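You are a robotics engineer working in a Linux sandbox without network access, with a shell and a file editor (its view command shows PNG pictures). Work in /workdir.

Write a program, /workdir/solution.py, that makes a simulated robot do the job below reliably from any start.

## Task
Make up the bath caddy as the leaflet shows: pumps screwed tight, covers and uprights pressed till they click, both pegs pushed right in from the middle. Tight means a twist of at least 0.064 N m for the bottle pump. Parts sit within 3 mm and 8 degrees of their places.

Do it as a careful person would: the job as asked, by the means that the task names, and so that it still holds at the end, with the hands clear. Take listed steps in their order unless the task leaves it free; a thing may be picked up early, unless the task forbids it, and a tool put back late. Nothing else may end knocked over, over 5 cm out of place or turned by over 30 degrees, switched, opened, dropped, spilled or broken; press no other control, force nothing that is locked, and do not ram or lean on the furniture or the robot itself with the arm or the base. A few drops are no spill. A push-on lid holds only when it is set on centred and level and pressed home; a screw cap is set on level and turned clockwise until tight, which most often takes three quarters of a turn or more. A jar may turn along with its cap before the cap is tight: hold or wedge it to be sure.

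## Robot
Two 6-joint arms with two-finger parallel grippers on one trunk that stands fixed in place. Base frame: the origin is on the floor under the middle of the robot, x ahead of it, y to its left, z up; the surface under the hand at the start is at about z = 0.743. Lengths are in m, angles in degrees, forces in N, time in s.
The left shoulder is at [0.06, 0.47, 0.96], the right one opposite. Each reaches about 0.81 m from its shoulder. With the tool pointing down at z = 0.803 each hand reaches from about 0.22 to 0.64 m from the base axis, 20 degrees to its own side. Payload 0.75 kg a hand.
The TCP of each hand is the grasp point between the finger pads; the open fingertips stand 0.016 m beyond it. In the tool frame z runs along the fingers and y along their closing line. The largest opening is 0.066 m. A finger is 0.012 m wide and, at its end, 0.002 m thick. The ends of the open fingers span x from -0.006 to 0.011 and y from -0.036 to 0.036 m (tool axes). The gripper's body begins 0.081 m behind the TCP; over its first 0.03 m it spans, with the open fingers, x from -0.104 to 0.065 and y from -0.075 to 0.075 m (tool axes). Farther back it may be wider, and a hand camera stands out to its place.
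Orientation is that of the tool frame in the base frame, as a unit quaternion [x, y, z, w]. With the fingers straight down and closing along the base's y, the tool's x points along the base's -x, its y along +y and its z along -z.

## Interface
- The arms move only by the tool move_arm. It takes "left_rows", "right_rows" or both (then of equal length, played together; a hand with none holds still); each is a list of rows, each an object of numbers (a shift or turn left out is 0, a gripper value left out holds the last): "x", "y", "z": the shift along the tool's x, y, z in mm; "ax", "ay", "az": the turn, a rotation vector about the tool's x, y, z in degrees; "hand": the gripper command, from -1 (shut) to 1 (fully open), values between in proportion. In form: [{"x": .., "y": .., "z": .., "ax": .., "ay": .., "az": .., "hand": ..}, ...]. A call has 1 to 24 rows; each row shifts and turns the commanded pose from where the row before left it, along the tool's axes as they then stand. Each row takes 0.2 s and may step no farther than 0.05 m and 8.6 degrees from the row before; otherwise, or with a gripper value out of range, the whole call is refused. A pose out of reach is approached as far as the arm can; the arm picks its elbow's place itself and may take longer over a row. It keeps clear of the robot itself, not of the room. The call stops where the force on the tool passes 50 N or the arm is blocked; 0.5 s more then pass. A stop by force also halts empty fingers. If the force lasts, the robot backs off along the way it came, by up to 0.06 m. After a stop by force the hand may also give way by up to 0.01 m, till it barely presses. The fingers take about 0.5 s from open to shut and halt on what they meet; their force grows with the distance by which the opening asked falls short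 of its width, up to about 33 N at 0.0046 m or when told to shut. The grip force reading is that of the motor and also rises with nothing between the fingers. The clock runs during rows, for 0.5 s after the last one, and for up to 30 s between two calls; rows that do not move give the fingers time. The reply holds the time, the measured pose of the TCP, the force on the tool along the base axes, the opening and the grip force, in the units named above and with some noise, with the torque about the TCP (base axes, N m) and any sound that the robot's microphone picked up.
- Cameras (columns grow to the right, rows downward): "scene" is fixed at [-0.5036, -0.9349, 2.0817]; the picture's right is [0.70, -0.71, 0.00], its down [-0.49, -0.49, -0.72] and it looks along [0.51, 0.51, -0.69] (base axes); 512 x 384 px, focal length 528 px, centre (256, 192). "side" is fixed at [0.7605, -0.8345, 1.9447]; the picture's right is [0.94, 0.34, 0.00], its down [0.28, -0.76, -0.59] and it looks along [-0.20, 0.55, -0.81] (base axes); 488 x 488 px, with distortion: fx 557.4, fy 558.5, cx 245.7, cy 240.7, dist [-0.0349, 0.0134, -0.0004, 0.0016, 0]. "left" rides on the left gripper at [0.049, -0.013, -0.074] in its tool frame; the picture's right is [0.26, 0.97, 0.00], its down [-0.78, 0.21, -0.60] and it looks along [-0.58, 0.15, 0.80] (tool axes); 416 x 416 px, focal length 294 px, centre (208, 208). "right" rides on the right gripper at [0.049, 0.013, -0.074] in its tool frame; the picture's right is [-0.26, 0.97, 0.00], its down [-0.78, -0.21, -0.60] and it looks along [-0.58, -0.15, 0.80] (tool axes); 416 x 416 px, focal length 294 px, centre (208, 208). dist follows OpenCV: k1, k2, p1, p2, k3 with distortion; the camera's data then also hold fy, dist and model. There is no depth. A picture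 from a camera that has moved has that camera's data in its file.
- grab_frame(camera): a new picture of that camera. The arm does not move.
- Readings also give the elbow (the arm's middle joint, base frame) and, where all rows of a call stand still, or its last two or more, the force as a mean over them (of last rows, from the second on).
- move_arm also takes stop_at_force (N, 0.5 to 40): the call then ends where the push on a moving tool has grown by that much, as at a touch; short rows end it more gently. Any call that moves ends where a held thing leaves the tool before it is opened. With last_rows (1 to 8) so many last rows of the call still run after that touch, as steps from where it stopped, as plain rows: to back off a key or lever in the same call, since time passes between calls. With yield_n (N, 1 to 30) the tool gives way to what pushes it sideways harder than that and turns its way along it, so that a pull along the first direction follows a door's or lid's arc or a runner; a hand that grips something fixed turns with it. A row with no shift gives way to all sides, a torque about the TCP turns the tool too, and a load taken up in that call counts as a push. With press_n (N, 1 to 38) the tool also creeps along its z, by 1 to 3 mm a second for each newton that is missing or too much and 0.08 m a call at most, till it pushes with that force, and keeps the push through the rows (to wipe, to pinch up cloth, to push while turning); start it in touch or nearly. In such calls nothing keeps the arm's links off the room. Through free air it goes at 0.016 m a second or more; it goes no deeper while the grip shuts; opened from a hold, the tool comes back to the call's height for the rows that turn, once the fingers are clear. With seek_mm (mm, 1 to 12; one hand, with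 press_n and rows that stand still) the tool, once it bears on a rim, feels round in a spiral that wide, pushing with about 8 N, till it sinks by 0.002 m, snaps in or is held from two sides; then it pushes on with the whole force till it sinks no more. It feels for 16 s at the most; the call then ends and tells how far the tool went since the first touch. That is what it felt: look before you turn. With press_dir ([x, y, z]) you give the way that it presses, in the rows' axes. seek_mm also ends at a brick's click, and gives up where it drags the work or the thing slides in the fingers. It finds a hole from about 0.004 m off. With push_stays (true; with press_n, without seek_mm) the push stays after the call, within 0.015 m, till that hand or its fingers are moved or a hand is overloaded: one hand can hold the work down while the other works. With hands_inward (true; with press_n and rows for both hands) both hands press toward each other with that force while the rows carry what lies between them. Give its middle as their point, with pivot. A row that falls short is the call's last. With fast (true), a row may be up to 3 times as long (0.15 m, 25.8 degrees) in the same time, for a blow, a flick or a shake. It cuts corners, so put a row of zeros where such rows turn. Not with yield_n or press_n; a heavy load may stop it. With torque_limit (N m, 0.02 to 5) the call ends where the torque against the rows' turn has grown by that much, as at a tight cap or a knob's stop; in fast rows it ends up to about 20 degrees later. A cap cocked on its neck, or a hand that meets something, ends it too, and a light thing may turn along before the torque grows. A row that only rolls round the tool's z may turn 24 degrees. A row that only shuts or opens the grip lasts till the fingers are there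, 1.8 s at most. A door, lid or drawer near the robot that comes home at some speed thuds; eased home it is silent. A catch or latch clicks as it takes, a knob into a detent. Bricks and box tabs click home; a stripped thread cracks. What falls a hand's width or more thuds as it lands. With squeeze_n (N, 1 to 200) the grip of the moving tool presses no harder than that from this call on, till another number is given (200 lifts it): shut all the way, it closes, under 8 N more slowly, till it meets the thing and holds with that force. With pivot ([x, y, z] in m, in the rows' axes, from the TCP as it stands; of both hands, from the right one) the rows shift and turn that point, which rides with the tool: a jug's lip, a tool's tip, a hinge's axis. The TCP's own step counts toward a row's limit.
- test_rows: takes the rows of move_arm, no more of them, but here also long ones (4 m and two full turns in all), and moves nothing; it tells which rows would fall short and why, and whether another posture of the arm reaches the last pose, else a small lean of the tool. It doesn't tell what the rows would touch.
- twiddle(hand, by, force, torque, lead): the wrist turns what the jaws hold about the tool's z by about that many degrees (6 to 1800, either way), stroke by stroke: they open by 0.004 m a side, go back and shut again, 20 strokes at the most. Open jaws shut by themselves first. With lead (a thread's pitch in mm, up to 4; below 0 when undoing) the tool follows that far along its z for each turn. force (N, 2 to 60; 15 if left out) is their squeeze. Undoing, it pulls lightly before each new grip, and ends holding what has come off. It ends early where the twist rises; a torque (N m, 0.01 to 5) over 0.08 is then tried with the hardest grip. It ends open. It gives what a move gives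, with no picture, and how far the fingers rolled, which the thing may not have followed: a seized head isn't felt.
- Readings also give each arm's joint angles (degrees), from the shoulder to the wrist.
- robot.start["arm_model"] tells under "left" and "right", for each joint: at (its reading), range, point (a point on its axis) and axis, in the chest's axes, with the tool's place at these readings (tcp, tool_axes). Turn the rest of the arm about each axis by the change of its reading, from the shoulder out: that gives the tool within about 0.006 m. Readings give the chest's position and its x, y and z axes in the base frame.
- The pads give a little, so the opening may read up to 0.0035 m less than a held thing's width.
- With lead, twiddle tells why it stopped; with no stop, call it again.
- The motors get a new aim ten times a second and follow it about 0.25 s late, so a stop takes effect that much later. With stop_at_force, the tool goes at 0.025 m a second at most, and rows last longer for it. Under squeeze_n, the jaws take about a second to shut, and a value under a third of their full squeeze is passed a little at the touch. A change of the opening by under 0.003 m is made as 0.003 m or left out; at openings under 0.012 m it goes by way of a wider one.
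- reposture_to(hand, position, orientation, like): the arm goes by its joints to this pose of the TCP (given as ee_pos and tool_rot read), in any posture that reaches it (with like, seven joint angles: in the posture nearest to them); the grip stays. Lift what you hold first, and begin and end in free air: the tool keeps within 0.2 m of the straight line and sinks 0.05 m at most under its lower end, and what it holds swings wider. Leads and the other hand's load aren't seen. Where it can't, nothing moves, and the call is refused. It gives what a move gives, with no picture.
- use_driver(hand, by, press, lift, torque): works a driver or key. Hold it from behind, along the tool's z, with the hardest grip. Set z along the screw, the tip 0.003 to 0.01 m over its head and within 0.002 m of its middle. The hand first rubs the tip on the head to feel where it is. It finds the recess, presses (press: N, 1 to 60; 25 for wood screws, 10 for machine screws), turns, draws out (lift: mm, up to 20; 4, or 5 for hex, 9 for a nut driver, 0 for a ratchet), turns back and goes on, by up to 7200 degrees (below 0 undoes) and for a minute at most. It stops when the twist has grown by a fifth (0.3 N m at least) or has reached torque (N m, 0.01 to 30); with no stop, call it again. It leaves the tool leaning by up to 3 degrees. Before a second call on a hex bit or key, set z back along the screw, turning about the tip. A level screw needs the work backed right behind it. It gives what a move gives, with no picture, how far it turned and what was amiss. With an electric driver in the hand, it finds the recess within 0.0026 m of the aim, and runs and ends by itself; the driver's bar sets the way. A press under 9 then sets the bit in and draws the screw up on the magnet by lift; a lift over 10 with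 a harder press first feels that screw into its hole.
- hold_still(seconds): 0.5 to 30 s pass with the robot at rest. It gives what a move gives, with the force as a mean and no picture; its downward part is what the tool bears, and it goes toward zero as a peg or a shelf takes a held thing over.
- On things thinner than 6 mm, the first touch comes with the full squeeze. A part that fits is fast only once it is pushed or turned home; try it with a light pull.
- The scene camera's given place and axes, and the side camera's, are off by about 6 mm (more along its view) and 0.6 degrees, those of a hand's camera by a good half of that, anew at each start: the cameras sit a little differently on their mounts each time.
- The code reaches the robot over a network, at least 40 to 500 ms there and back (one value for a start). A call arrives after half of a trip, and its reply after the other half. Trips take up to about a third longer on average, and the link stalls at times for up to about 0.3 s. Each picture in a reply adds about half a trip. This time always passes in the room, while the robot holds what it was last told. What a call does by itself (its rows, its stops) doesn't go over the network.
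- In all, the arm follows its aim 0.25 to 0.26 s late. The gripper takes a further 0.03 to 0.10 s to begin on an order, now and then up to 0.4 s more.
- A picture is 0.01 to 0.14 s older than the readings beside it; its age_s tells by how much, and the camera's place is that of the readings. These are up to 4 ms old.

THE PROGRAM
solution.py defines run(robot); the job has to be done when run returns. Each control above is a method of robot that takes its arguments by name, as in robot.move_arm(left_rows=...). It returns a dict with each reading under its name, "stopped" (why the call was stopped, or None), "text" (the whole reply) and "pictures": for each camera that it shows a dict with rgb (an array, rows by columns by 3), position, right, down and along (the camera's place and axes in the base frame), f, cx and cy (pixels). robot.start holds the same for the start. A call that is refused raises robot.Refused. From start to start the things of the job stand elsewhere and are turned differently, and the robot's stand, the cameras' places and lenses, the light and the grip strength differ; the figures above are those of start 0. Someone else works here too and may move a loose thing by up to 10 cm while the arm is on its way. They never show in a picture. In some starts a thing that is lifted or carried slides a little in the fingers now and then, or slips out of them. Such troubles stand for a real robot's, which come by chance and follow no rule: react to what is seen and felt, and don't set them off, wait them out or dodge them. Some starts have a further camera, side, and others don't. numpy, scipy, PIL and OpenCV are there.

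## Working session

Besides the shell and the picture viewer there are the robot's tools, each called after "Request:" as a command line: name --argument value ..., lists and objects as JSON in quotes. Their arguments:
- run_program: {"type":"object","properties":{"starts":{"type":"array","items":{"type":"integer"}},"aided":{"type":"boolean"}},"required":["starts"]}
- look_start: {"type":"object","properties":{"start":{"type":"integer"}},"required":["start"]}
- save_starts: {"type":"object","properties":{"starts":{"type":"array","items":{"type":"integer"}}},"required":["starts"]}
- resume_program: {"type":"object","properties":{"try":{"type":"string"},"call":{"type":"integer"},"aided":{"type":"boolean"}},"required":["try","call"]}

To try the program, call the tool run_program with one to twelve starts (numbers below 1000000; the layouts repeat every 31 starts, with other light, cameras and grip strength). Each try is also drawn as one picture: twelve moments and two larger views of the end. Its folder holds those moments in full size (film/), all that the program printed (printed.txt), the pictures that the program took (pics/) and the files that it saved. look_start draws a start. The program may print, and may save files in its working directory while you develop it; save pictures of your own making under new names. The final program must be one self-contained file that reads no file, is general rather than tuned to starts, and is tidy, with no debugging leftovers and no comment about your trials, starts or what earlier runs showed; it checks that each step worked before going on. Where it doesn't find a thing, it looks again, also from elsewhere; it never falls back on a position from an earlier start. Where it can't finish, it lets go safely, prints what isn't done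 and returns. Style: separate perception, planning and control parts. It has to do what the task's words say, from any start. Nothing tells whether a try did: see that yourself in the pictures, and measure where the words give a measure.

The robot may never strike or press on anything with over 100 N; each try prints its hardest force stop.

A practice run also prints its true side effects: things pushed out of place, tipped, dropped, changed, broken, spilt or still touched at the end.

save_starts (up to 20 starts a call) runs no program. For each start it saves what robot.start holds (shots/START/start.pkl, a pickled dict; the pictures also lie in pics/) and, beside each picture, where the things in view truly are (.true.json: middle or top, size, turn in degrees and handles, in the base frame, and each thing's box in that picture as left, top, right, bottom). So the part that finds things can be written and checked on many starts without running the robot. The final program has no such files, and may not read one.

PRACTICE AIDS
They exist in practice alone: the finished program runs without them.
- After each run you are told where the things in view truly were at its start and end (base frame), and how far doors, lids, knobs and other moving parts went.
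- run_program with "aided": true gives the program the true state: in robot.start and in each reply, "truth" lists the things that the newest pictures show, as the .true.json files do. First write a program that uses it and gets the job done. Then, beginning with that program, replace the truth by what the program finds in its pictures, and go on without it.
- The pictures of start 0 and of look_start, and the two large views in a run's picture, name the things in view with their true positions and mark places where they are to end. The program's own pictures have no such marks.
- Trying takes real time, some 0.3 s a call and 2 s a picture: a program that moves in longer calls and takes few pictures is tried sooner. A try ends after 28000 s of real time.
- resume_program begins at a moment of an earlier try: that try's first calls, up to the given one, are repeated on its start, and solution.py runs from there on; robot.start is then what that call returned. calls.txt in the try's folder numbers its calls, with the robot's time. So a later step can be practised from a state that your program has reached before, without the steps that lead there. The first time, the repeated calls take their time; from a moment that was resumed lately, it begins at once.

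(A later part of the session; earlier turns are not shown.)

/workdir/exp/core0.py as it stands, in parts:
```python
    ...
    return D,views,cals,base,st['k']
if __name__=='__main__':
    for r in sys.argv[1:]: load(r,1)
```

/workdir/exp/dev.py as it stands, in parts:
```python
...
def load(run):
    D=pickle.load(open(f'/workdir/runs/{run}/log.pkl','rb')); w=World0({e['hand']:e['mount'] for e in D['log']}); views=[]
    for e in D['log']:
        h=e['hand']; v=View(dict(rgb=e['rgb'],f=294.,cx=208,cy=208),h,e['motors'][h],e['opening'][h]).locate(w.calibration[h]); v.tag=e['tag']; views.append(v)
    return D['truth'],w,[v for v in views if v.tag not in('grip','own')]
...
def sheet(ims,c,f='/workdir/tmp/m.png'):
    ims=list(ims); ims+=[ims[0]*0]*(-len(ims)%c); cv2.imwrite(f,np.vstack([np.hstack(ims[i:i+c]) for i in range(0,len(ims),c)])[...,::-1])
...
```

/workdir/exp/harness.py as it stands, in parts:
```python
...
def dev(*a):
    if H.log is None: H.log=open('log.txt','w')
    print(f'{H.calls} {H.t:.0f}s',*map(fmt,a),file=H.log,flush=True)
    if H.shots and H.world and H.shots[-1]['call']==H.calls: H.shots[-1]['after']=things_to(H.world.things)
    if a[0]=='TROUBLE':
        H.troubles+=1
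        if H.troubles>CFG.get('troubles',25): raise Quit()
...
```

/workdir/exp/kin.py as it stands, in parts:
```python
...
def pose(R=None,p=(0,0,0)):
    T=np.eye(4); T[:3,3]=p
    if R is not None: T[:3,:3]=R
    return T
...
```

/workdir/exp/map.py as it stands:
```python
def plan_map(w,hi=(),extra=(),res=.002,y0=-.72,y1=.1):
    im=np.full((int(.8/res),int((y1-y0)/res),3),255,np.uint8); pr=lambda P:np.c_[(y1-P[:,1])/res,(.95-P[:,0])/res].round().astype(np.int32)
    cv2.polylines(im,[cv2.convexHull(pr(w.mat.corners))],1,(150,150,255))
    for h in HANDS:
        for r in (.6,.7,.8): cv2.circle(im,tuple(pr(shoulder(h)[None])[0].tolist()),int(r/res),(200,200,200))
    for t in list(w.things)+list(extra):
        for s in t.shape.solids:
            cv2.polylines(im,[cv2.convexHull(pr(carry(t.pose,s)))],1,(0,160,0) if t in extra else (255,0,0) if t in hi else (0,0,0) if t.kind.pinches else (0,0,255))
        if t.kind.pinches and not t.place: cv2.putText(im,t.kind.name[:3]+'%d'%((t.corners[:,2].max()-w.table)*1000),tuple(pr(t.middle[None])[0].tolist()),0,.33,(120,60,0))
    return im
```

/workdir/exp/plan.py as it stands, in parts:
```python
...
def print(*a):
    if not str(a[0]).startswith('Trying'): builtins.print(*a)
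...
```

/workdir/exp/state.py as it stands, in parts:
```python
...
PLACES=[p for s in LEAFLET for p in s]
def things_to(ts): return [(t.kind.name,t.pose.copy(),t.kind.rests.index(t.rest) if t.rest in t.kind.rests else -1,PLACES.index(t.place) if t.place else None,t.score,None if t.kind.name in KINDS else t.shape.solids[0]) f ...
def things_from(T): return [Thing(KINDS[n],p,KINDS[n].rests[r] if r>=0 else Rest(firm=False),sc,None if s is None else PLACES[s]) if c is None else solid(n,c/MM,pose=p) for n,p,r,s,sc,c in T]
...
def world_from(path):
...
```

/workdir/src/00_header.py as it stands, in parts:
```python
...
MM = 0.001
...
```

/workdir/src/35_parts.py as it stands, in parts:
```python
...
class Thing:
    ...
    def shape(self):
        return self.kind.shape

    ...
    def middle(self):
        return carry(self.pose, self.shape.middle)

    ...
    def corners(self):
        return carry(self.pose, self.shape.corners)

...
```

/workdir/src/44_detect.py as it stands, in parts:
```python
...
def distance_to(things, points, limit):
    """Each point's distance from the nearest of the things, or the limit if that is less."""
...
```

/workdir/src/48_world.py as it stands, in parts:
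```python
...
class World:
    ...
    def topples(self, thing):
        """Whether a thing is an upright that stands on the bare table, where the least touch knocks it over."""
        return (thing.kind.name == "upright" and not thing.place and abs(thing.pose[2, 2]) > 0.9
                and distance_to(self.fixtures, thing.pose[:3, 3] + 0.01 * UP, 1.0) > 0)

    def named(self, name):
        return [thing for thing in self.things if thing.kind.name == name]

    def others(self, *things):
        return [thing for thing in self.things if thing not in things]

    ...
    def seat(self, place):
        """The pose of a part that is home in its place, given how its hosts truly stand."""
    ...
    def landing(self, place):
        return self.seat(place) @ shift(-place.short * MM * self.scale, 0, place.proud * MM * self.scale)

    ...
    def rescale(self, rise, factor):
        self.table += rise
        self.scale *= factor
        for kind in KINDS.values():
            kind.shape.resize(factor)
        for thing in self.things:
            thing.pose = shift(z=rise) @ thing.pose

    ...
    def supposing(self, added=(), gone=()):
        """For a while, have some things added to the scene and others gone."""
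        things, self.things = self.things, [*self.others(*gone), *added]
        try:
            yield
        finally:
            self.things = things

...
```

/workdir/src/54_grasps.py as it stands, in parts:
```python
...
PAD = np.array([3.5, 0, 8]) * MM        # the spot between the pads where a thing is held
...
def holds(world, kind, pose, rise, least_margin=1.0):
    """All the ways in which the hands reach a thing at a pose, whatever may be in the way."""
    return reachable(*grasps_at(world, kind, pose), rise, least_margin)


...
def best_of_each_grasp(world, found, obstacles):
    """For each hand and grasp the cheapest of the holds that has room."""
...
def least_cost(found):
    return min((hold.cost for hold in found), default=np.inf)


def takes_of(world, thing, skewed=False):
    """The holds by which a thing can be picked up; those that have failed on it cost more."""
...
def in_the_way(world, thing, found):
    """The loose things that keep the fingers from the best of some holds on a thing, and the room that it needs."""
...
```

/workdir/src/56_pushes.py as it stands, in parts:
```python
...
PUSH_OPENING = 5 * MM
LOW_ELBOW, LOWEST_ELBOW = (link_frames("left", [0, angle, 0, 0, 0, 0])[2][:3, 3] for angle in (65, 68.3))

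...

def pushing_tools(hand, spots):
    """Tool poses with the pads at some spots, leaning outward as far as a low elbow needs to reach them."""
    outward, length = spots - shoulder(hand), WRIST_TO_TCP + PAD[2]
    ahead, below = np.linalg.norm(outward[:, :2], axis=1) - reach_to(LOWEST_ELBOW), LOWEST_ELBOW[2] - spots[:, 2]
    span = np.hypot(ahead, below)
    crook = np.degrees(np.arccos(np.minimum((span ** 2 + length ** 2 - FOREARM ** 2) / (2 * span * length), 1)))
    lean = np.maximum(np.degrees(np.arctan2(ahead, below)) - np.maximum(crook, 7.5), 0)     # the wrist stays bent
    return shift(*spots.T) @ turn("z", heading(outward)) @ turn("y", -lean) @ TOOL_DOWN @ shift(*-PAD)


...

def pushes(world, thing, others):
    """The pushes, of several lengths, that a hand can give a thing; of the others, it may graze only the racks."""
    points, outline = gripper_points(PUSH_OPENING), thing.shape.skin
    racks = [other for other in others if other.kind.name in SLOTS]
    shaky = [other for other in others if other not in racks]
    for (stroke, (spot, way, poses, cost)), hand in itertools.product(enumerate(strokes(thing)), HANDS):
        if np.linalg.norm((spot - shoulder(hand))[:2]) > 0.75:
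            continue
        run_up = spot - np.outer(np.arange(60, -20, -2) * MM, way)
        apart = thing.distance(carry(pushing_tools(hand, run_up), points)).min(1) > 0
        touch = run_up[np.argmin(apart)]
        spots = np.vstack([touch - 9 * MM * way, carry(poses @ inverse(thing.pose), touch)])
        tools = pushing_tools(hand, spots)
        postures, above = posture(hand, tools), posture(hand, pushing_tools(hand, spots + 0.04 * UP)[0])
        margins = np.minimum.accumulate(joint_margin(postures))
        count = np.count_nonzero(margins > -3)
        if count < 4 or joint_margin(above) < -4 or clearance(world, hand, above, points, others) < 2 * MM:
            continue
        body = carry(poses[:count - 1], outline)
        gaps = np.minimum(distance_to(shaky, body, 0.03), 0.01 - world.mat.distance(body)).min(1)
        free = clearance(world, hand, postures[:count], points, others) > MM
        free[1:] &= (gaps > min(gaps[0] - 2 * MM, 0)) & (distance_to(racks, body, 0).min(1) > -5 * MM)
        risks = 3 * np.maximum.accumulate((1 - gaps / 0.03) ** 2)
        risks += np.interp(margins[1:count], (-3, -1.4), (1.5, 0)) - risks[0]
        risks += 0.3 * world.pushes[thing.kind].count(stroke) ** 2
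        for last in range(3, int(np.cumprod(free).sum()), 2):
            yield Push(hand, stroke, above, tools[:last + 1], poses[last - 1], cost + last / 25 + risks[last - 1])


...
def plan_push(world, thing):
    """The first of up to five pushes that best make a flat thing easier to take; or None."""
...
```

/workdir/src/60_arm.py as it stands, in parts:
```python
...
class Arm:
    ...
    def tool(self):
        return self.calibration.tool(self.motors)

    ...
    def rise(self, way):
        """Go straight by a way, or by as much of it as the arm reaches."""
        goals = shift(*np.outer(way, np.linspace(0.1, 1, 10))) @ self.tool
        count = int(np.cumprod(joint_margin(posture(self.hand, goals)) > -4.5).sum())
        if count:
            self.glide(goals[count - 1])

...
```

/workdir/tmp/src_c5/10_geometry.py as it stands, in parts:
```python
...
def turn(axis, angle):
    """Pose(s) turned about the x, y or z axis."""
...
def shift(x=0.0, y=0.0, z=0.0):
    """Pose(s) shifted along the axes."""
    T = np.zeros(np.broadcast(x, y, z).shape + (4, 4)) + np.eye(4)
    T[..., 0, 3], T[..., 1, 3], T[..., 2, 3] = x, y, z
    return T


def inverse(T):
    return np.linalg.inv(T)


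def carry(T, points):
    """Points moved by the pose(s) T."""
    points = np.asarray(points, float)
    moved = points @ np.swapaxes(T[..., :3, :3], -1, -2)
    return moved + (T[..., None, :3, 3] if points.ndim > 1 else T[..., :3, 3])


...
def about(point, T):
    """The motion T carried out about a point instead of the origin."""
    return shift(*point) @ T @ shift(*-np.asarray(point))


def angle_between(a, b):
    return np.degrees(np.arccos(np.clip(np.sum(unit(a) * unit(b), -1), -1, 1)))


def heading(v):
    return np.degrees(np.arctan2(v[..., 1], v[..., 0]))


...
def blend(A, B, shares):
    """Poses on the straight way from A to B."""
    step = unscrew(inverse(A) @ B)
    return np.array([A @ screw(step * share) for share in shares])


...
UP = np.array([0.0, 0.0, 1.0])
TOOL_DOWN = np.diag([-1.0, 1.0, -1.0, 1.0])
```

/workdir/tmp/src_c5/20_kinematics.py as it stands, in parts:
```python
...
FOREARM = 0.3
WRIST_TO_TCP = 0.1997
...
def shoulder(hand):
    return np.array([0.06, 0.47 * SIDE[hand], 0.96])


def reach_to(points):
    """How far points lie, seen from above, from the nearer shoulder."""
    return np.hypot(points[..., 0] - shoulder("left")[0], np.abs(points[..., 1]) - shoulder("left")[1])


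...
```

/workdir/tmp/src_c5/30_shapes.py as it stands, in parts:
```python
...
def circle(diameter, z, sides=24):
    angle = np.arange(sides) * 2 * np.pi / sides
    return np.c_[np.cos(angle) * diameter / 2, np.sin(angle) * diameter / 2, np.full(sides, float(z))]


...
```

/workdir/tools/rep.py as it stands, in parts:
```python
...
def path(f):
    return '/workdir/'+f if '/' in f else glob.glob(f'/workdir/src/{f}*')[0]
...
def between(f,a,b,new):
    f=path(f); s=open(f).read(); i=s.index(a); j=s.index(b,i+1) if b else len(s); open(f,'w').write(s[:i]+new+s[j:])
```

```bash
cd /workdir; for s in 80 34 99 110; do echo "--- $s"; tools/brief 043_start$s 30 | awk '{k=$3 $4 $5 $6; if(k!=p)print; p=k}'; done; tools/lg 043_start34 490 540 | cut -c1-130 | head -24
```

```text
--- 80
150 311s ===== token cpu 76 real 319
133 279s MOVE base left 8 via cost 0.06 0.13 at [434 114.5 752.1] tilt 0.00 q [-43 47 73 -0 59 -41]
150 311s TROUBLE no plan
261 539s ===== token cpu 135 real 506
276 569s TROUBLE no plan
--- 34
480 1109s ===== back right pump cpu 104 real 1036
501 1161s MOVE pump right 8 final cost 1.48 2.83 at [429.6 53.6 744.4] tilt 31.0 q [64 60 56 -33 49 72]
505 1175s TROUBLE things have moved at the pump
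505 1175s MOVE pump right 6 final cost 1.77 2.54 at [427.1 60.3 744.4] tilt 45.2 q [68 60 63 -58 45 95]
533 1231s Traceback (most recent call last):
UnboundLocalError: cannot access local variable 'resisted' where it is not associated with a value
--- 99
115 214s ===== survey cpu 65 real 244
151 314s MOVE base right 15 via cost 3.22 4.70 at [577 -75.3 760] tilt 45.0 q [26 67 44 49 59 -89]
158 329s TROUBLE the fingers have met something at the base
211 437s ===== front black soap cpu 80 real 411
228 481s MOVE black soap right 136 final cost 10.2 14.4 at [722.8 -118.4 774.7] tilt 48.4 q [32 66 43 -24 25 -131]
239 500s TROUBLE the black soap is askew in the fingers
776 1732s ===== back left cover cpu 144 real 1837
776 1732s MOVE cover left 8 final cost 0.94 2.05 at [427.9 182.1 765] tilt 30.0 q [-50 33 108 51 34 -102]
795 1772s TROUBLE the cover is upside down
851 1874s ===== back right cover cpu 156 real 1999
851 1874s MOVE cover left 9 final cost 0.49 3.27 at [459.4 257 765] tilt 30.0 q [-40 30 115 58 28 76]
888 1952s TROUBLE the back right cover does not sit right
1103 2408s ===== right upright cpu 218 real 2445
1050 2298s MOVE upright right 176 final cost 1.31 5.17 at [542.6 -425.1 754.3] tilt 15.0 q [-7 38 94 20 46 88]
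1103 2408s TROUBLE no plan
1212 2617s ===== right upright cpu 256 real 2588
1227 2646s TROUBLE no plan
--- 110
235 460s ===== back orange soap cpu 89 real 430
235 460s MOVE orange soap left 267 final cost 4.06 8.42 at [668.3 102.9 762.4] tilt 45.0 q [-28 60 54 -27 24 36]
249 489s TROUBLE the orange soap does not come up
265 521s MOVE orange soap left 163 via cost 2.21 8.29 at [660.8 105 767] tilt 43.7 q [-28 61 51 -28 28 38]
267 527s TROUBLE things have moved at the orange soap
267 527s MOVE orange soap left 186 final cost 4.42 5.78 at [653.1 107.9 766.2] tilt 28.7 q [-29 68 33 -11 53 -158]
270 535s TROUBLE things have moved at the orange soap
430 855s ===== back left pump cpu 117 real 756
430 855s MOVE pump left 10 final cost 0.98 2.70 at [543.5 487.6 745.7] tilt 15.2 q [3 34 105 -3 25 7]
432 864s TROUBLE things have moved at the pump
695 1494s ===== front right pump cpu 143 real 1576
619 1303s MOVE pump left 36 final cost 4.23 6.77 at [605.9 265.6 746.4] tilt 18.7 q [-12 64 43 -19 75 100]
695 1494s TROUBLE no plan
731 1570s MOVE pump left 6 final cost 1.45 2.28 at [477.4 548.8 745.7] tilt 46.0 q [33 44 100 -53 62 139]
733 1575s TROUBLE things have moved at the pump
922 1970s ===== front right cover cpu 177 real 2106
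922 1970s MOVE cover left 2 final cost 0.14 0.33 at [382.8 436.4 757.7] tilt 15.0 q [-5 27 113 -2 55 -4]
937 2000s TROUBLE the cover is upside down
1056 2244s ===== right upright cpu 200 real 2371
1001 2126s MOVE upright right 150 final cost 1.25 2.45 at [633 -254.2 827.8] tilt 45.0 q [7 54 48 46 75 87]
1084 2357s TROUBLE things have moved at the upright
1177 2593s TROUBLE no plan
490 lift [-0.4 0.3 17 0.3 0.4 -0.1]
493 load 0.90 [0.1 0.1 0.3 0.1 0.2 0.2] op 25.5
496 load 0.88 [0 -0 0.1 -0 -0.1 -0.1] op 25.5
497 put [-1.3 -2.1 0.5 -0.3 0 -0.2]
501 MOVE pump right 8 final cost 1.48 2.83 at [429.6 53.6 744.4] tilt 31.0 q [64 60 56 -33 49 72]
505 sight pump 0.93 [7.2 0.9]
505 TROUBLE things have moved at the pump
505 MOVE pump right 6 final cost 1.77 2.54 at [427.1 60.3 744.4] tilt 45.2 q [68 60 63 -58 45 95]
507 sight pump 0.90 [0.4 0.1]
510 down [-1.2 -0.7 0.3 -0.2 0.2 -0.2] op 41.8 41.2
511 shut [-0.1 1.4 1.2 0.3 -0.2 0.2] op 25.5 26.2
512 lift [-0.3 -0.8 17.6 -0.3 -0 0.2]
515 load 0.78 [-1.2 0 1.8 0 -0.6 0] op 25.5
518 load 0.78 [0.2 0 -0.5 0 0.2 0] op 25.5
518 caddy 0.70 123 [-0.2 -0.4 -1.6 0.4 -0.3 0.1]
518 host [-0 0.1 -0]
519 over [0.1 0.4 0.2 -0.1 0 0.3]
520 gate 67.5 [-0 -0 55.9 -0.2 0.1 -0.1]
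521 over [-0.3 -0.3 -0.3 -0.1 -0 -0.1]
522 gate 8.06 [0.8 0 0.8 0.2 -0.4 0.1]
523 bottom [0.7 -0.1 0.8 -0.1 -0.3 0]
528 caddy 0.75 196 [-0.1 -0.3 0.8 -0.1 0 -0.1]
528 host [0.3 0 -0]
528 inspect 0.87 [0.3 0.6] [0.6 -0.5 5.8]
```

```bash
cd /workdir && export OMP_NUM_THREADS=1; cat exp/mkcp.py | cut -c1-200; python exp/mkcp.py 043_start34 529;  python exp/mkcp.py 043_start110 1177; ls runs/043_start{34,110}/cp* | tr '\n' ' ' | sed 's/runs\/043_start//g'; grep -A1 "===== survey" runs/043*/log.txt | grep lack | cut -c9-230; cat > tmp/a.py <<'E'
exec(open('/workdir/exp/dev.py').read()); exec(open('/workdir/exp/map.py').read())
ims=[]
for cp in sys.argv[1:]:
  w=world_from(f'runs/{cp}.pkl'); ims.append(plan_map(w,y1=.72 if '80' in cp else .1))
H=max(i.shape[1] for i in ims)
cv2.imwrite('tmp/m.png',np.hstack(ims)[...,::-1])
E
python tmp/a.py 043_start80/cp150 043_start99/cp1103 043_start110/cp1177 && echo ok; tools/lg 043_start110 1056 1178 'PUSH|sight|pushed|TROUBLE|MOVE' | cut -c1-150
```

```text
# mkcp.py RUN CALL [place to mark as occupied by nearest part]
import sys
exec(open('/workdir/exp/dev.py').read())
R=Run(sys.argv[1]); c=int(sys.argv[2]); R.at(c,'after'); w=R.w
last=max(int(os.path.basename(f)[2:-4]) for f in glob.glob(R.d+'/cp*.pkl') if int(os.path.basename(f)[2:-4])<=c); X=pickle.load(open(f'{R.d}/cp{last}.pkl','rb'))
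for name in sys.argv[3:]:
    p=[p for p in PLACES if str(p)==name][0]; t=min(w.named(p.part),key=lambda t:np.linalg.norm(t.pose[:3,3]-w.seat(p)[:3,3])); t.place=p
world_to(w,f'{R.d}/cp{c}.pkl',finished=X['finished'],ctl=X['ctl'],calls=c)
110/cp1001.pkl 110/cp1056.pkl 110/cp115.pkl 110/cp1177.pkl 110/cp186.pkl 110/cp210.pkl 110/cp235.pkl 110/cp310.pkl 110/cp332.pkl 110/cp370.pkl 110/cp397.pkl 110/cp430.pkl 110/cp536.pkl 110/cp619.pkl 110/cp695.pkl 110/cp807.pkl 110/cp846.pkl 110/cp885.pkl 110/cp922.pkl 34/cp115.pkl 34/cp133.pkl 34/cp155.pkl 34/cp186.pkl 34/cp207.pkl 34/cp243.pkl 34/cp302.pkl 34/cp327.pkl 34/cp377.pkl 34/cp480.pkl _start110/log.txt-115 210s bas95 lea0 pum90 tok92 han91 yel67 gre66 pin75 blu53 bla81 ora87 upr83 upr80 tok80 peg83 peg81 cov62 cov59 cov44 cov40 pum78 pum78 pum74 pum67 k 1.04 lack []
_start34/log.txt-115 240s bas95 lea0 pum94 tok87 han95 yel81 gre73 pin78 blu69 bla85 ora86 upr90 upr81 tok82 peg82 peg82 cov83 cov81 cov78 cov58 pum83 pum82 pum76 pum69 k 1.01 lack []
_start60/log.txt-113 218s bas96 lea0 pum91 tok95 han96 yel85 gre78 pin82 blu69 bla80 ora81 upr89 upr82 tok77 peg82 peg82 cov92 cov91 cov92 cov88 pum81 pum80 pum79 pum79 k 0.97 lack []
_start64/log.txt-112 210s bas97 lea0 pum90 tok91 han90 yel84 gre74 pin82 blu66 bla76 ora91 upr82 upr82 tok83 peg81 peg77 cov89 cov83 cov82 cov80 pum86 pum82 pum79 pum75 k 1.05 lack []
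_start80/log.txt-113 211s bas93 lea0 pum94 tok98 han96 yel85 gre69 pin85 blu64 bla83 ora87 upr83 upr85 tok84 peg86 peg79 cov91 cov92 cov87 cov69 pum87 pum79 pum83 pum71 k 1.08 lack []
_start99/log.txt-115 214s bas98 lea0 pum88 tok95 han91 yel82 gre69 pin80 blu66 bla59 ora90 upr88 upr73 tok74 peg83 peg82 cov93 cov95 cov92 cov93 pum88 pum84 pum81 pum77 k 0.94 lack []
ok
1056 PUSH upright right cost 5.51 tilt 39.2 at [693.8 -143.3 739.7] 105.1 to [725 -259.1 739.7] 105.1
1060 sight upright 0.93 [1 0]
1061 pushed [3.1 3.4 7.4 0.4 -1 0.4]
1063 pushed [3.5 2.2 8.4 0.4 -0.9 0.3]
1082 PUSH upright right cost 5.40 tilt 32.6 at [718.7 -218.1 739.7] 101.7 to [743 -335.6 739.7] 101.7
1084 sight upright 0.93 [8.6 0]
1084 TROUBLE things have moved at the upright
1084 PUSH upright right cost 5.63 tilt 36.5 at [717.8 -209.6 739.5] 101.7 to [742.1 -327.1 739.5] 101.7
1086 sight upright 0.92 [0.7 0]
1087 pushed [4 1.2 7.4 0.5 -1 -0.1]
1089 pushed [1.3 11.2 8.1 0.7 -1 0.8]
1108 PUSH upright right cost 2.52 tilt 19.7 at [740.5 -300 739.5] 96.8 to [764.1 -292 739.5] 120.8
1111 sight upright 0.91 [1.3 0]
1112 pushed [-0.2 0.2 0 -0.2 0.1 -0.1]
1113 pushed [-0.9 0.5 -3.2 -0 0.3 0.2]
1131 PUSH upright right cost 3.98 tilt 37.3 at [767.7 -290 739.5] 120.4 to [778.6 -317.7 739.5] 132.4
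1133 sight upright 0.81 [1.4 0]
1134 pushed [-0.9 1.5 -2.6 0.1 0.2 0.4]
1135 pushed [0.1 1.5 0.6 0.1 -0.4 0.3]
1153 PUSH upright right cost 4.86 tilt 35.6 at [789.1 -318 739.5] 127.8 to [823 -366.7 739.5] 151.8
1155 sight upright 0.89 [1.2 0]
1156 pushed [-1.3 0.6 -1.6 -0.2 0.5 -0]
1158 pushed [0.6 0.3 2.4 -0 -0.1 0.2]
1177 TROUBLE no planTraceback (most recent call last):
  File "/workdir/exp/mkcp.py", line 4, in <module>
    R=Run(sys.argv[1]); c=int(sys.argv[2]); R.at(c,'after'); w=R.w
                                            ~~~~^^^^^^^^^^^
  File "<string>", line 49, in at
KeyError: 529
```

View /workdir/tmp/m.png

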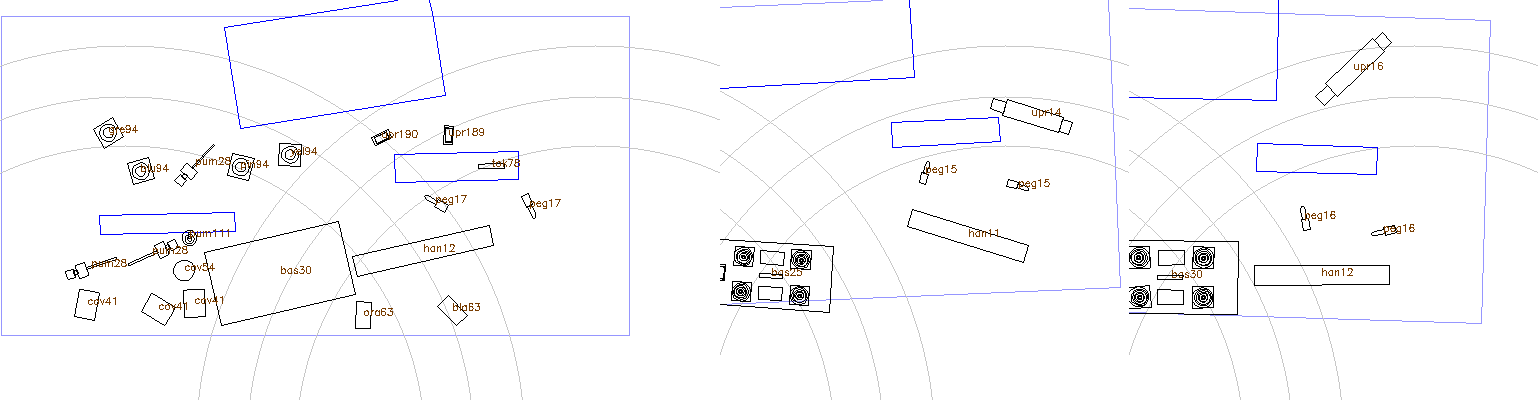

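```bash
cd /workdir && export OMP_NUM_THREADS=1; tools/lg 043_start99 900 1104 'PUSH|pushed|TROUBLE|MOVE up' | cut -c1-150; cat > exp/far.py <<'E'
exec(open('/workdir/exp/dev.py').read()); exec(open('/workdir/exp/map.py').read())
def far_cases():
    seen=set()
    for f in sorted(glob.glob('/workdir/runs/*/world.pkl'),reverse=True):
        L=int(f.split('start')[1].split('/')[0])%31
        if L in seen or not any(f.split('/')[-2].startswith(p) for p in ('011','028','032','036','037','038','04')): continue
        w=world_from(f); seen.add(L)
        w.things=[t for t in w.things if t in w.fixtures or t.kind.name in('upright','peg','handle')]
        us=w.named('upright'); hard=[]
        for u in us:
            with w.supposing(gone=[x for x in us if x is not u]):
                if least_cost(takes_of(w,u))>7: hard.append(u)
        w.things=[t for t in w.things if t not in us or t in hard]
        for u in hard: yield L,f,w,u
if __name__=='__main__':
  ims=[]
  for L,f,w,u in far_cases():
    T=sorted(takes_of(w,u,True),key=lambda h:h.cost)
    print(L,f.split('/')[-2],(u.middle*1e3).round(),round(heading(u.pose[:3,2])),'sq',round(least_cost(takes_of(w,u)),1),'skew',[(round(h.cost,1),round(h.width*1e3)) for h in T[:2]])
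    im=plan_map(w,[u],y0=-.66,y1=.06)[20:240]; cv2.putText(im,str(L),(5,210),0,.6,(0,0,0),2); ims.append(im)
  sheet(ims,4)
E
python exp/far.py 2>&1 | sed 's/np.int64//g; s/np.float64//g' | tail -22 | cut -c1-200
```

```text
981 PUSH upright right cost 5.74 tilt 30.4 at [748.3 -360.9 754.3] 88.7 to [745.6 -480.9 754.3] 88.7
984 pushed [3.7 -0.7 7.8 0.1 -0.5 -0.1]
986 pushed [3 -0.5 8.3 -0.1 -0.7 0]
1004 PUSH upright right cost 2.86 tilt 35.7 at [748.5 -468 754.3] 80.7 to [739.7 -522.3 754.3] 80.7
1007 pushed [-0.5 -0.7 -2.4 -0.3 0.1 0.1]
1008 pushed [2 0.7 4.6 -0.1 -0.6 0.2]
1026 PUSH upright right cost 2.63 tilt 41.8 at [746.7 -527.4 754.3] 86.6 to [725.1 -521.4 754.3] 62.6
1030 pushed [0.2 1.5 -0.1 0.3 0.3 0.1]
1032 pushed [3.2 -0.1 5 -0.2 -0.9 0.1]
1050 MOVE upright right 176 final cost 1.31 5.17 at [542.6 -425.1 754.3] tilt 15.0 q [-7 38 94 20 46 88]
1103 TROUBLE no plan
6 043_start99 [ 748. -361.  754.] 89 sq inf skew []
17 043_start110 [ 694. -143.  740.] 105 sq inf skew []
8 042_start39 [ 660. -190.  737.] -98 sq inf skew []
7 038_start7 [ 605. -133.  745.] 117 sq inf skew []
4 038_start4 [ 658. -277.  743.] 118 sq inf skew [((8.7), 42), ((8.9), 42)]
23 037_start54 [ 615. -200.  739.] 89 sq inf skew [((10.1), 30), ((12.5), 48)]
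21 032_start21 [ 698. -264.  744.] 88 sq inf skew []
15 028_start15 [ 694. -316.  743.] 93 sq inf skew []
14 028_start14 [633. -47. 745.] 107 sq inf skew [((14.2), 31)]
```

View /workdir/tmp/m.png

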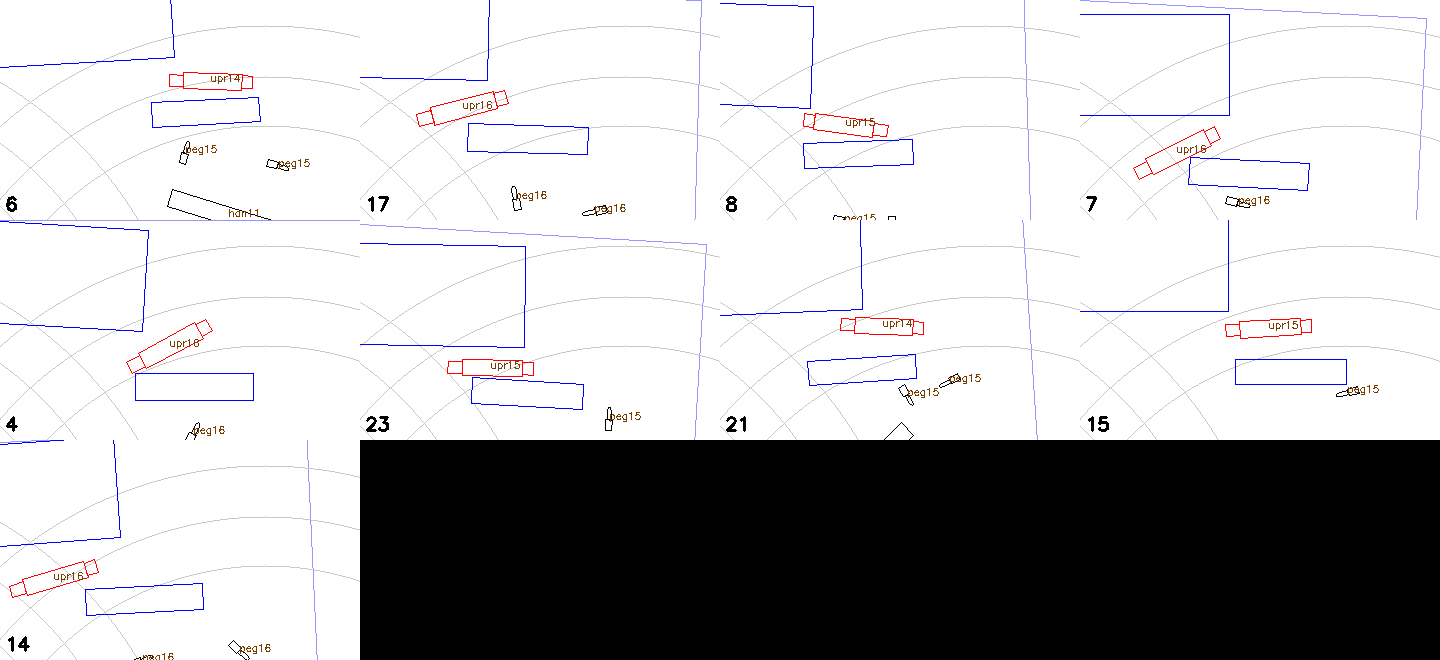

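```bash
cd /workdir && export OMP_NUM_THREADS=1; cat > tmp/a.py <<'E'
exec(open('/workdir/exp/dev.py').read()); exec(open('/workdir/exp/map.py').read())
show=lambda T:[(h.hand[0],int(h.grasp),round(h.cost,1),round(h.width*1e3),round(angle_between(h.tool[:3,2],-UP))) for h in sorted(T,key=lambda h:h.cost)[:5]]
w=world_from(f'runs/043_start99/cp1103.pkl'); u=[t for t in w.loose if t.kind.name=='upright'][0]
print(u.middle,heading(u.pose[:3,2]),show(takes_of(w,u)),show(takes_of(w,u,True)))
L=list(pushes(w,u,w.others(u))); print(len(L),sorted({p.stroke for p in L}))
t0=time.time(); p=plan_push(w,u); print(p and [(q.stroke,round(q.cost,1)) for q in plan_push.chain[0]],time.time()-t0)
w=world_from(f'runs/043_start80/cp150.pkl'); t=w.named('token')[0]; pl=PLACES[0]
print(show(takes_of(w,t)),show(takes_of(w,t,True)))
print('leaves',show(best_of_each_grasp(w,holds(w,t.kind,w.landing(pl),pl.rise(w.scale)),w.others(t))))
print([(x.kind.name) for x in in_the_way(w,t,holds(w,t.kind,t.pose,.05))[0]],[(x.kind.name) for x in in_the_way(w,t,holds(w,t.kind,w.landing(pl),.05))[0]])
E
python tmp/a.py 2>&1 | sed 's/np.int64//g; s/np.float64//g' | tail -22 | cut -c1-400
```

```text
[ 0.72 -0.52  0.75] 72.51896058993637 [] []
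0 []
None 0.12819910049438477
[('r', 2, (0.5), 9, 15), ('r', 4, (0.6), 9, 30), ('r', 5, (1.1), 9, 30), ('r', 28, (1.1), 9, 15), ('r', 6, (1.1), 9, 45)] [('r', 2, (1.5), 9, 15), ('r', 4, (1.6), 9, 30), ('r', 5, (2.1), 9, 30), ('r', 28, (2.1), 9, 15), ('r', 6, (2.1), 9, 45)]
leaves [('l', 0, (0.1), 9, 0), ('l', 1, (0.1), 9, 0), ('l', 2, (0.1), 9, 15), ('l', 4, (0.3), 9, 30), ('l', 3, (0.4), 9, 15)]
[] []
```

```bash
cd /workdir && export OMP_NUM_THREADS=1; python exp/strokewhy.py 043_start99/cp1103 2>&1 | head -28 | cut -c1-130 | awk 'NR%3==1'; grep -n "def find_mat" -A16 src/44_detect.py; cat > tmp/a.py <<'E'
exec(open('/workdir/exp/dev.py').read())
for f in sorted(glob.glob('runs/04[23]*/world.pkl'))+['runs/043_start99/cp1103.pkl']:
    w=world_from(f); c=w.mat.corners; print(f,np.ptp(w.mat.shape.corners,axis=0)[:2].round(2),c.min(0)[:2].round(2),c.max(0)[:2].round(2))
u=[t for t in w.loose if t.kind.name=='upright'][0]; print(u.pose.round(3),w.table,u.corners[:,2].min())
E
python tmp/a.py
```

```text
0 r 0.661 mar [-3. -3. -3. -3. -3. -3.] ab -9.0 20.0 token rack cl [20. 20. 20. 20. 16. 10.]
3 r 0.661 mar [-3. -3. -3. -3. -3. -3.] ab -9.0 20.0 token rack cl [20. 20. 20. 20. 20. 20.]
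6 r 0.661 mar [-3. -3. -3. -3. -3. -2.] ab -9.0 20.0 token rack cl [20. 20. 20. 20. 20. 20.]
9 r 0.652 mar [-3. -3. -3. -3. -3. -3.] ab -11.0 20.0 token rack cl [20. 20. 20. 20. 20. 20.]
12 r 0.648 mar [-3. -3. -3. -3. -3. -3.] ab -12.0 20.0 peg cl [20. 20. 20. 20. 20. 20.]
15 r 0.633 mar [-3. -3. -3. -3. -3. -3.] ab -99.0 nan  cl [20. 20. 20. 20. 20. 20.]
18 r 0.685 mar [-3. -3. -3. -3. -3. -3.] ab -4.0 20.0 token rack cl [10. 10.  8.  6.  5.  5.]
21 r 0.696 mar [-11.  -7.  -4.  -2.  -2.  -2.] ab -3.0 11.0 token rack cl [ -6.  -9.  -9. -12.  -3.   6.]
24 r 0.659 mar [-3. -3. -3. -3. -3. -3.] ab -13.0 20.0 token rack cl [-1.  0.  3.  5. 10. 13.]
27 r 0.674 mar [-3. -3. -3. -3. -2. -2.] ab -7.0 20.0 token rack cl [ 6.  6. 10. 14. 14.  8.]
47:def find_mat(grid):
48-    """The mat, as a tall block that has everything on the table inside it."""
49-    mask = cv2.morphologyEx(np.uint8(grid.share(["mat"], 0.0) > 0.6), cv2.MORPH_OPEN, np.ones((7, 7)))
50-    patches, _ = ndimage.label(cv2.dilate(mask, np.ones((9, 9))))
51-    patches *= mask
52-    sizes = np.bincount(patches.ravel())
53-    cells = np.argwhere((sizes[patches] > sizes[1:].max() / 4) & (patches > 0))[:, ::-1]
54-    centre, size, yaw = cv2.minAreaRect(np.float32(cells * CELL + grid.corner))
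55-    return solid("mat", block(*np.array(size) / MM, 2000), pose=shift(*centre, grid.table) @ turn("z", yaw))
56-
57-
58-def find_leaflet(grid):
59-    """The leaflet on its stand: its white foot meets the mat along a line, and no mat shows behind that."""
60-    mat = grid.share(["mat"], 9 * MM)
61-    paper = 2 * grid.share(["white"], 9 * MM) - grid.share(TINTS, 9 * MM)
62-    paper[:, :int((0.55 - grid.corner[0]) / CELL)] = 0
63-    cells = (np.stack(np.meshgrid(np.arange(101), np.arange(221), 0), -1)[:, :, 0] - [50, 110, 0]) * CELL
runs/042_start39/world.pkl [0.65 1.26] [ 0.25 -0.57] [0.95 0.71]
runs/042_start40/world.pkl [1.26 0.64] [ 0.2 -0.7] [0.95 0.61]
runs/042_start68/world.pkl [0.59 1.26] [ 0.32 -0.7 ] [0.98 0.58]
runs/042_start79/world.pkl [1.26 0.61] [ 0.3  -0.62] [0.95 0.65]
runs/042_start81/world.pkl [1.26 0.67] [ 0.21 -0.74] [0.93 0.55]
runs/043_start110/world.pkl [1.26 0.61] [ 0.3  -0.62] [0.95 0.65]
runs/043_start34/world.pkl [1.27 0.69] [ 0.23 -0.69] [1.03 0.64]
runs/043_start60/world.pkl [0.65 1.26] [ 0.23 -0.71] [1.01 0.61]
runs/043_start64/world.pkl [1.26 0.67] [ 0.25 -0.67] [0.95 0.61]
runs/043_start80/world.pkl [1.25 0.64] [ 0.28 -0.54] [0.92 0.72]
runs/043_start99/world.pkl [0.59 1.26] [ 0.32 -0.7 ] [0.97 0.58]
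runs/043_start99/cp1103.pkl [0.59 1.26] [ 0.32 -0.7 ] [0.97 0.58]
[[ 0.   -0.95  0.3   0.69]
 [-0.    0.3   0.95 -0.6 ]
 [-1.   -0.   -0.    0.75]
 [ 0.    0.    0.    1.  ]] 0.7468693910021584 0.7468768239949393
```

```bash
cd /workdir && export OMP_NUM_THREADS=1; tools/ed <<'E'
rep('56_','(65, 68.3)','(65, 67.8)')
between('56_','def pushing_tools','def pushes(','''def least_lean(elbow, reach, height):
    """How far outward the tool has to lean for the pads to get from an elbow to that reach and height."""
    ahead, below, length = reach - reach_to(elbow), elbow[2] - height, WRIST_TO_TCP + PAD[2]
    span = np.hypot(ahead, below)
    crook = np.degrees(np.arccos(np.minimum((span ** 2 + length ** 2 - FOREARM ** 2) / (2 * span * length), 1)))
    return np.maximum(np.degrees(np.arctan2(ahead, below)) - np.maximum(crook, 7.5), 0)     # the wrist stays bent


def pushing_tools(hand, spots):
    """Tool poses with the pads at some spots; the elbow goes to its lowest only to spare them a great lean."""
    outward = spots - shoulder(hand)
    reach = np.linalg.norm(outward[:, :2], axis=1)
    lean = np.clip(26, *(least_lean(elbow, reach, spots[:, 2]) for elbow in (LOWEST_ELBOW, LOW_ELBOW)))
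    return shift(*spots.T) @ turn("z", heading(outward)) @ turn("y", -lean) @ TOOL_DOWN @ shift(*-PAD)


def trailing(hitch, way, shares):
    """The motions of a bar, lying along x round the origin, whose point at x = hitch is dragged by shares of a way."""
    bearing = np.radians(heading(way * np.sign(hitch)))
    lag = 2 * np.arctan(np.tan(bearing / 2) * np.exp(-np.linalg.norm(way) * shares / abs(2 * hitch)))
    return shift(*np.outer(way, shares)) @ about(np.r_[hitch, 0, 0], turn("z", np.degrees(bearing - lag)))


def strokes(thing):
    """Ways to move a lying thing: a spot for the pads, the way they push, the thing's poses as they do, and a cost."""
    along = thing.pose[:3, np.ptp(thing.shape.corners, axis=0).argmax()]
    frame = shift(*thing.middle[:2], thing.corners[:, 2].min()) @ turn("z", heading(along))
    length, width, height = carry(inverse(frame), thing.corners).max(0)
    level, shares = 9.5 * MM + 0.45 * min(height, 0.016), np.linspace(0, 1, 13)
    found = [((0, 0, height + 2 * MM), (0, 0, 0), shift(*np.outer(way, shares)), 3.5) for way in circle(0.24, 0, 8)]
    for end in (-length, length):
        inward, on_top = (-np.sign(end), 0, 0), (0.58 * end, 0, height + 2 * MM)
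        found.append(((end, 0, level), inward, shift(*np.outer(inward, 0.11 * shares)), 1.5))
        found += [(on_top, (0, 0, 0), trailing(on_top[0], way, shares), 2.5)
                  for way in carry(turn("z", [0, 20, -20, 45, -45, 75, -75]), -0.16 * np.array(inward))]
        for side in (-1, 1):
            turns = turn("z", -np.sign(end) * side * 72 * shares)
            pivoting = about(np.r_[-0.65 * end, 0, 0], turns)
            found += [((0.6 * end, width * side, level), (0, -side, 0), pivoting, 1.0),
                      ((0.87 * end, width * side, level), (0, -side, 0), about(np.r_[-0.45 * end, 0, 0], turns), 1.5),
                      (on_top, (0, 0, 0), pivoting, 3.0)]
    return [(carry(frame, spot), frame[:3, :3] @ way, frame @ motions @ inverse(frame) @ thing.pose, cost)
            for spot, way, motions, cost in found]


''')
rep('56_','''        risks = 3 * np.maximum.accumulate((1 - gaps / 0.03) ** 2)
''','''        remoteness = np.maximum(np.quantile(reach_to(body), 0.2, axis=1) - 0.67, 0)
        risks = 3 * np.maximum.accumulate((1 - gaps / 0.03) ** 2) + 150 * np.maximum(remoteness, remoteness[0])
''')
E
cat > exp/far2.py <<'E'
__name__='x'; exec(open('/workdir/exp/far.py').read())
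k=int(sys.argv[1]); ims=[]
C=list(far_cases()) if not os.path.exists('tmp/far.pkl') else None
if C: pickle.dump([(L,f,things_to(w.things),w.things.index(u)) for L,f,w,u in C],open('tmp/far.pkl','wb'))
for L,f,T,i in pickle.load(open('tmp/far.pkl','rb'))[k::2]:
    w=world_from(f); w.things=things_from(T); u=w.things[i]; t0=time.time(); p=plan_push(w,u)
    print(L,p and [(q.stroke,round(float(q.cost),1)) for q in plan_push.chain[0]],p and (round(float(plan_push.chain[1]),1),plan_push.chain[2]),round(time.time()-t0))
    ex=[Thing(replace(u.kind,pinches=()),q.outcome) for q in plan_push.chain[0]] if p else []
    im=plan_map(w,[u],ex,y0=-.7,y1=.06)[20:240]; cv2.putText(im,str(L),(5,210),0,.6,(0,0,0),2); ims.append(im)
pickle.dump(ims,open(f'tmp/far{k}.pkl','wb'))
E
cat > tools/far <<'E'
#!/bin/bash
cd /workdir; export OMP_NUM_THREADS=1; python exp/far2.py 0 & (sleep 1; python exp/far2.py 1); wait
python -c "
exec(open('/workdir/exp/dev.py').read()); sheet(sum((pickle.load(open(f'tmp/far{k}.pkl','rb')) for k in (0,1)),[]),3)"
E
chmod +x tools/far; rm -f tmp/far.pkl; tools/far
```

```text
Traceback (most recent call last):
  File "/workdir/exp/far2.py", line 1, in <module>
    __name__='x'; exec(open('/workdir/exp/far.py').read())
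                  ~~~~^^^^^^^^^^^^^^^^^^^^^^^^^^^^^^^^^^^^
  File "<string>", line 1, in <module>
  File "<string>", line 2, in <module>
  File "/workdir/src/35_parts.py", line 38, in <module>
    @dataclass(eq=False)
     ~~~~~~~~~^^^^^^^^^^
AttributeError: 'NoneType' object has no attribute '__dict__'. Did you mean: '__dir__'?
Traceback (most recent call last):
  File "/workdir/exp/far2.py", line 1, in <module>
    __name__='x'; exec(open('/workdir/exp/far.py').read())
                  ~~~~^^^^^^^^^^^^^^^^^^^^^^^^^^^^^^^^^^^^
  File "<string>", line 1, in <module>
  File "<string>", line 2, in <module>
  File "/workdir/src/35_parts.py", line 38, in <module>
    @dataclass(eq=False)
     ~~~~~~~~~^^^^^^^^^^
AttributeError: 'NoneType' object has no attribute '__dict__'. Did you mean: '__dir__'?
Traceback (most recent call last):
  File "<string>", line 2, in <module>
    exec(open('/workdir/exp/dev.py').read()); sheet(sum((pickle.load(open(f'tmp/far{k}.pkl','rb')) for k in (0,1)),[]),3)
                                                    ~~~^^^^^^^^^^^^^^^^^^^^^^^^^^^^^^^^^^^^^^^^^^^^^^^^^^^^^^^^^^^^^^^
  File "<string>", line 2, in <genexpr>
    exec(open('/workdir/exp/dev.py').read()); sheet(sum((pickle.load(open(f'tmp/far{k}.pkl','rb')) for k in (0,1)),[]),3)
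                                                                     ~~~~^^^^^^^^^^^^^^^^^^^^^^^^
FileNotFoundError: [Errno 2] No such file or directory: 'tmp/far0.pkl'
```

```bash
cd /workdir && sed -i "s/^__name__='x'; exec(open('\/workdir\/exp\/far.py').read())/exec(open('\/workdir\/exp\/far.py').read().split('if __name__')[0])/" exp/far2.py && tools/far 2>&1 | tail -12 | cut -c1-200
```

```text
17 [(11, 3.5), (11, 3.0)] (8.5, 5) 2
7 [(8, 2.0)] (3.8, 4) 3
23 [(22, 1.9), (9, 2.9)] (5.8, 43) 12
15 [(19, 2.0), (30, 1.7)] (5.3, 53) 15
6 [(9, 3.4), (13, 3.7)] (8.9, 13) 3
8 [(23, 2.8), (8, 2.0)] (5.9, 18) 4
4 [(13, 3.0)] (5.2, 5) 18
21 [(11, 3.0)] (4.5, 6) 2
14 [(24, 3.3)] (4.5, 15) 8
```

View /workdir/tmp/m.png

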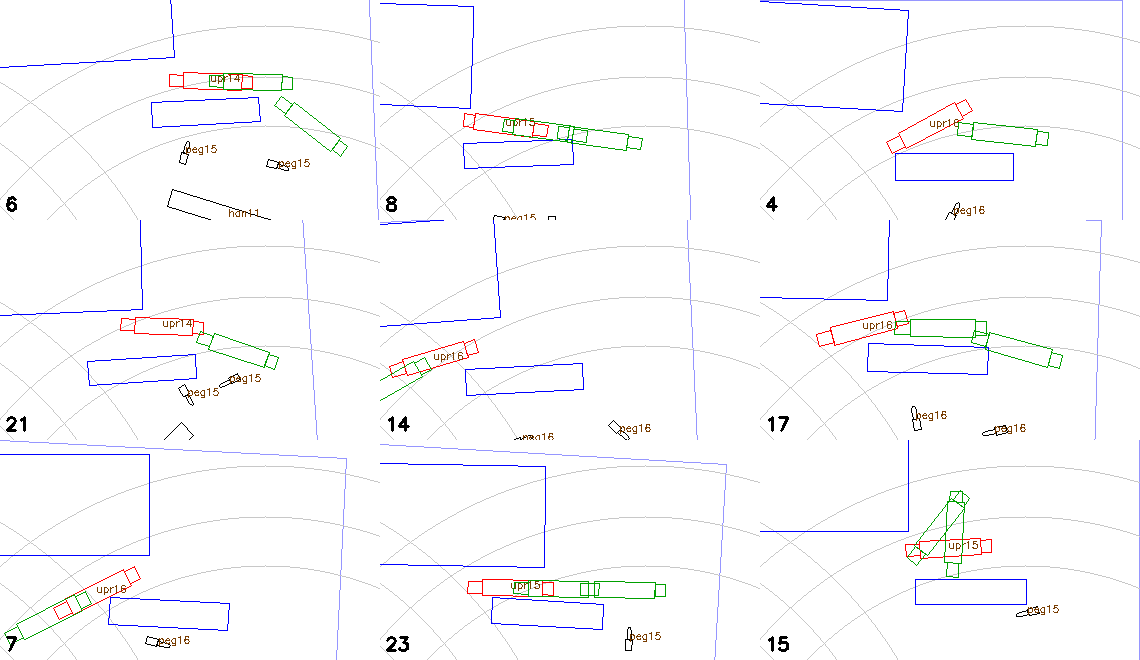

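```bash
cd /workdir && export OMP_NUM_THREADS=1; cat > exp/far3.py <<'E'
exec(open('/workdir/exp/dev.py').read())
k=int(sys.argv[1]); rng=np.random.default_rng(k)
for L,f,T,i in pickle.load(open('tmp/far.pkl','rb'))[k::2]:
  out=f'{L}:'
  for rep in range(4):
    w=world_from(f); w.things=things_from(T); u=w.things[i]; w.rescale(rng.uniform(.731,.755)-w.table,1); eff=(.35,.55,.75,.9)[rep]; s=[]
    while least_cost(takes_of(w,u))>7 and len(s)<12:
        p=plan_push(w,u)
        if not p: s.append('X'); break
        s.append(p.stroke); w.pushes[u.kind].append(p.stroke)
        drag=not np.any(strokes(u)[p.stroke][1]); c=shift(*u.shape.middle)
        P=blend(u.pose@c,p.outcome@c,np.array([eff if drag else rng.uniform(.7,1)]))[0]@inverse(c)
        for _ in range(30):
            Q=shift(*rng.normal(0,.004,2))@about(carry(P,u.shape.middle),turn('z',rng.normal(0,5)))@P
            if distance_to(w.fixtures,carry(Q,u.shape.skin),1).min()>0: P=Q; break
        u.pose=P
    out+=' '+','.join(map(str,s))+('' if least_cost(takes_of(w,u))<=7 else '!%.0f/%.0f@%s'%(least_cost(takes_of(w,u)),least_cost(takes_of(w,u,True)),(u.middle[:2]*1e3).round()))
  print(out,flush=True)
E
(python exp/far3.py 0 > tmp/f0.txt 2>&1 &) ; cat > tmp/a.py <<'E'
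exec(open('/workdir/exp/dev.py').read())
w=world_from(f'runs/043_start34/cp480.pkl'); p=[p for p in PLACES if str(p)=='back right pump'][0]
print(w.seat(p)[:3,3],[(u.middle,w.topples(u)) for u in w.named('upright')])
E
python tmp/a.py; timeout 560 python exp/far3.py 1; cat tmp/f0.txt
```

```text
[ 0.47 -0.2   0.75] [(array([ 0.5 , -0.29,  0.82]), np.True_), (array([ 0.66, -0.2 ,  0.74]), np.False_)]
17: 11,9,11,22,13 11,11,9,13 11,11,22,16 11,11
7: 8 8 8 8
23: 24,26,X!inf/8@[ 582. -113.] 22 24,30 24,28
15: 19,24,24 20 19,30 20,19
6: 9,11,11,11,16 9,11,13 9,11,16 9,11,16
8: 23,24,25 23,8 23,8 23
4: 13,19 13,19 13,19,30 13
21: 11,16 11 11 11
14: 24 24 24 24
```

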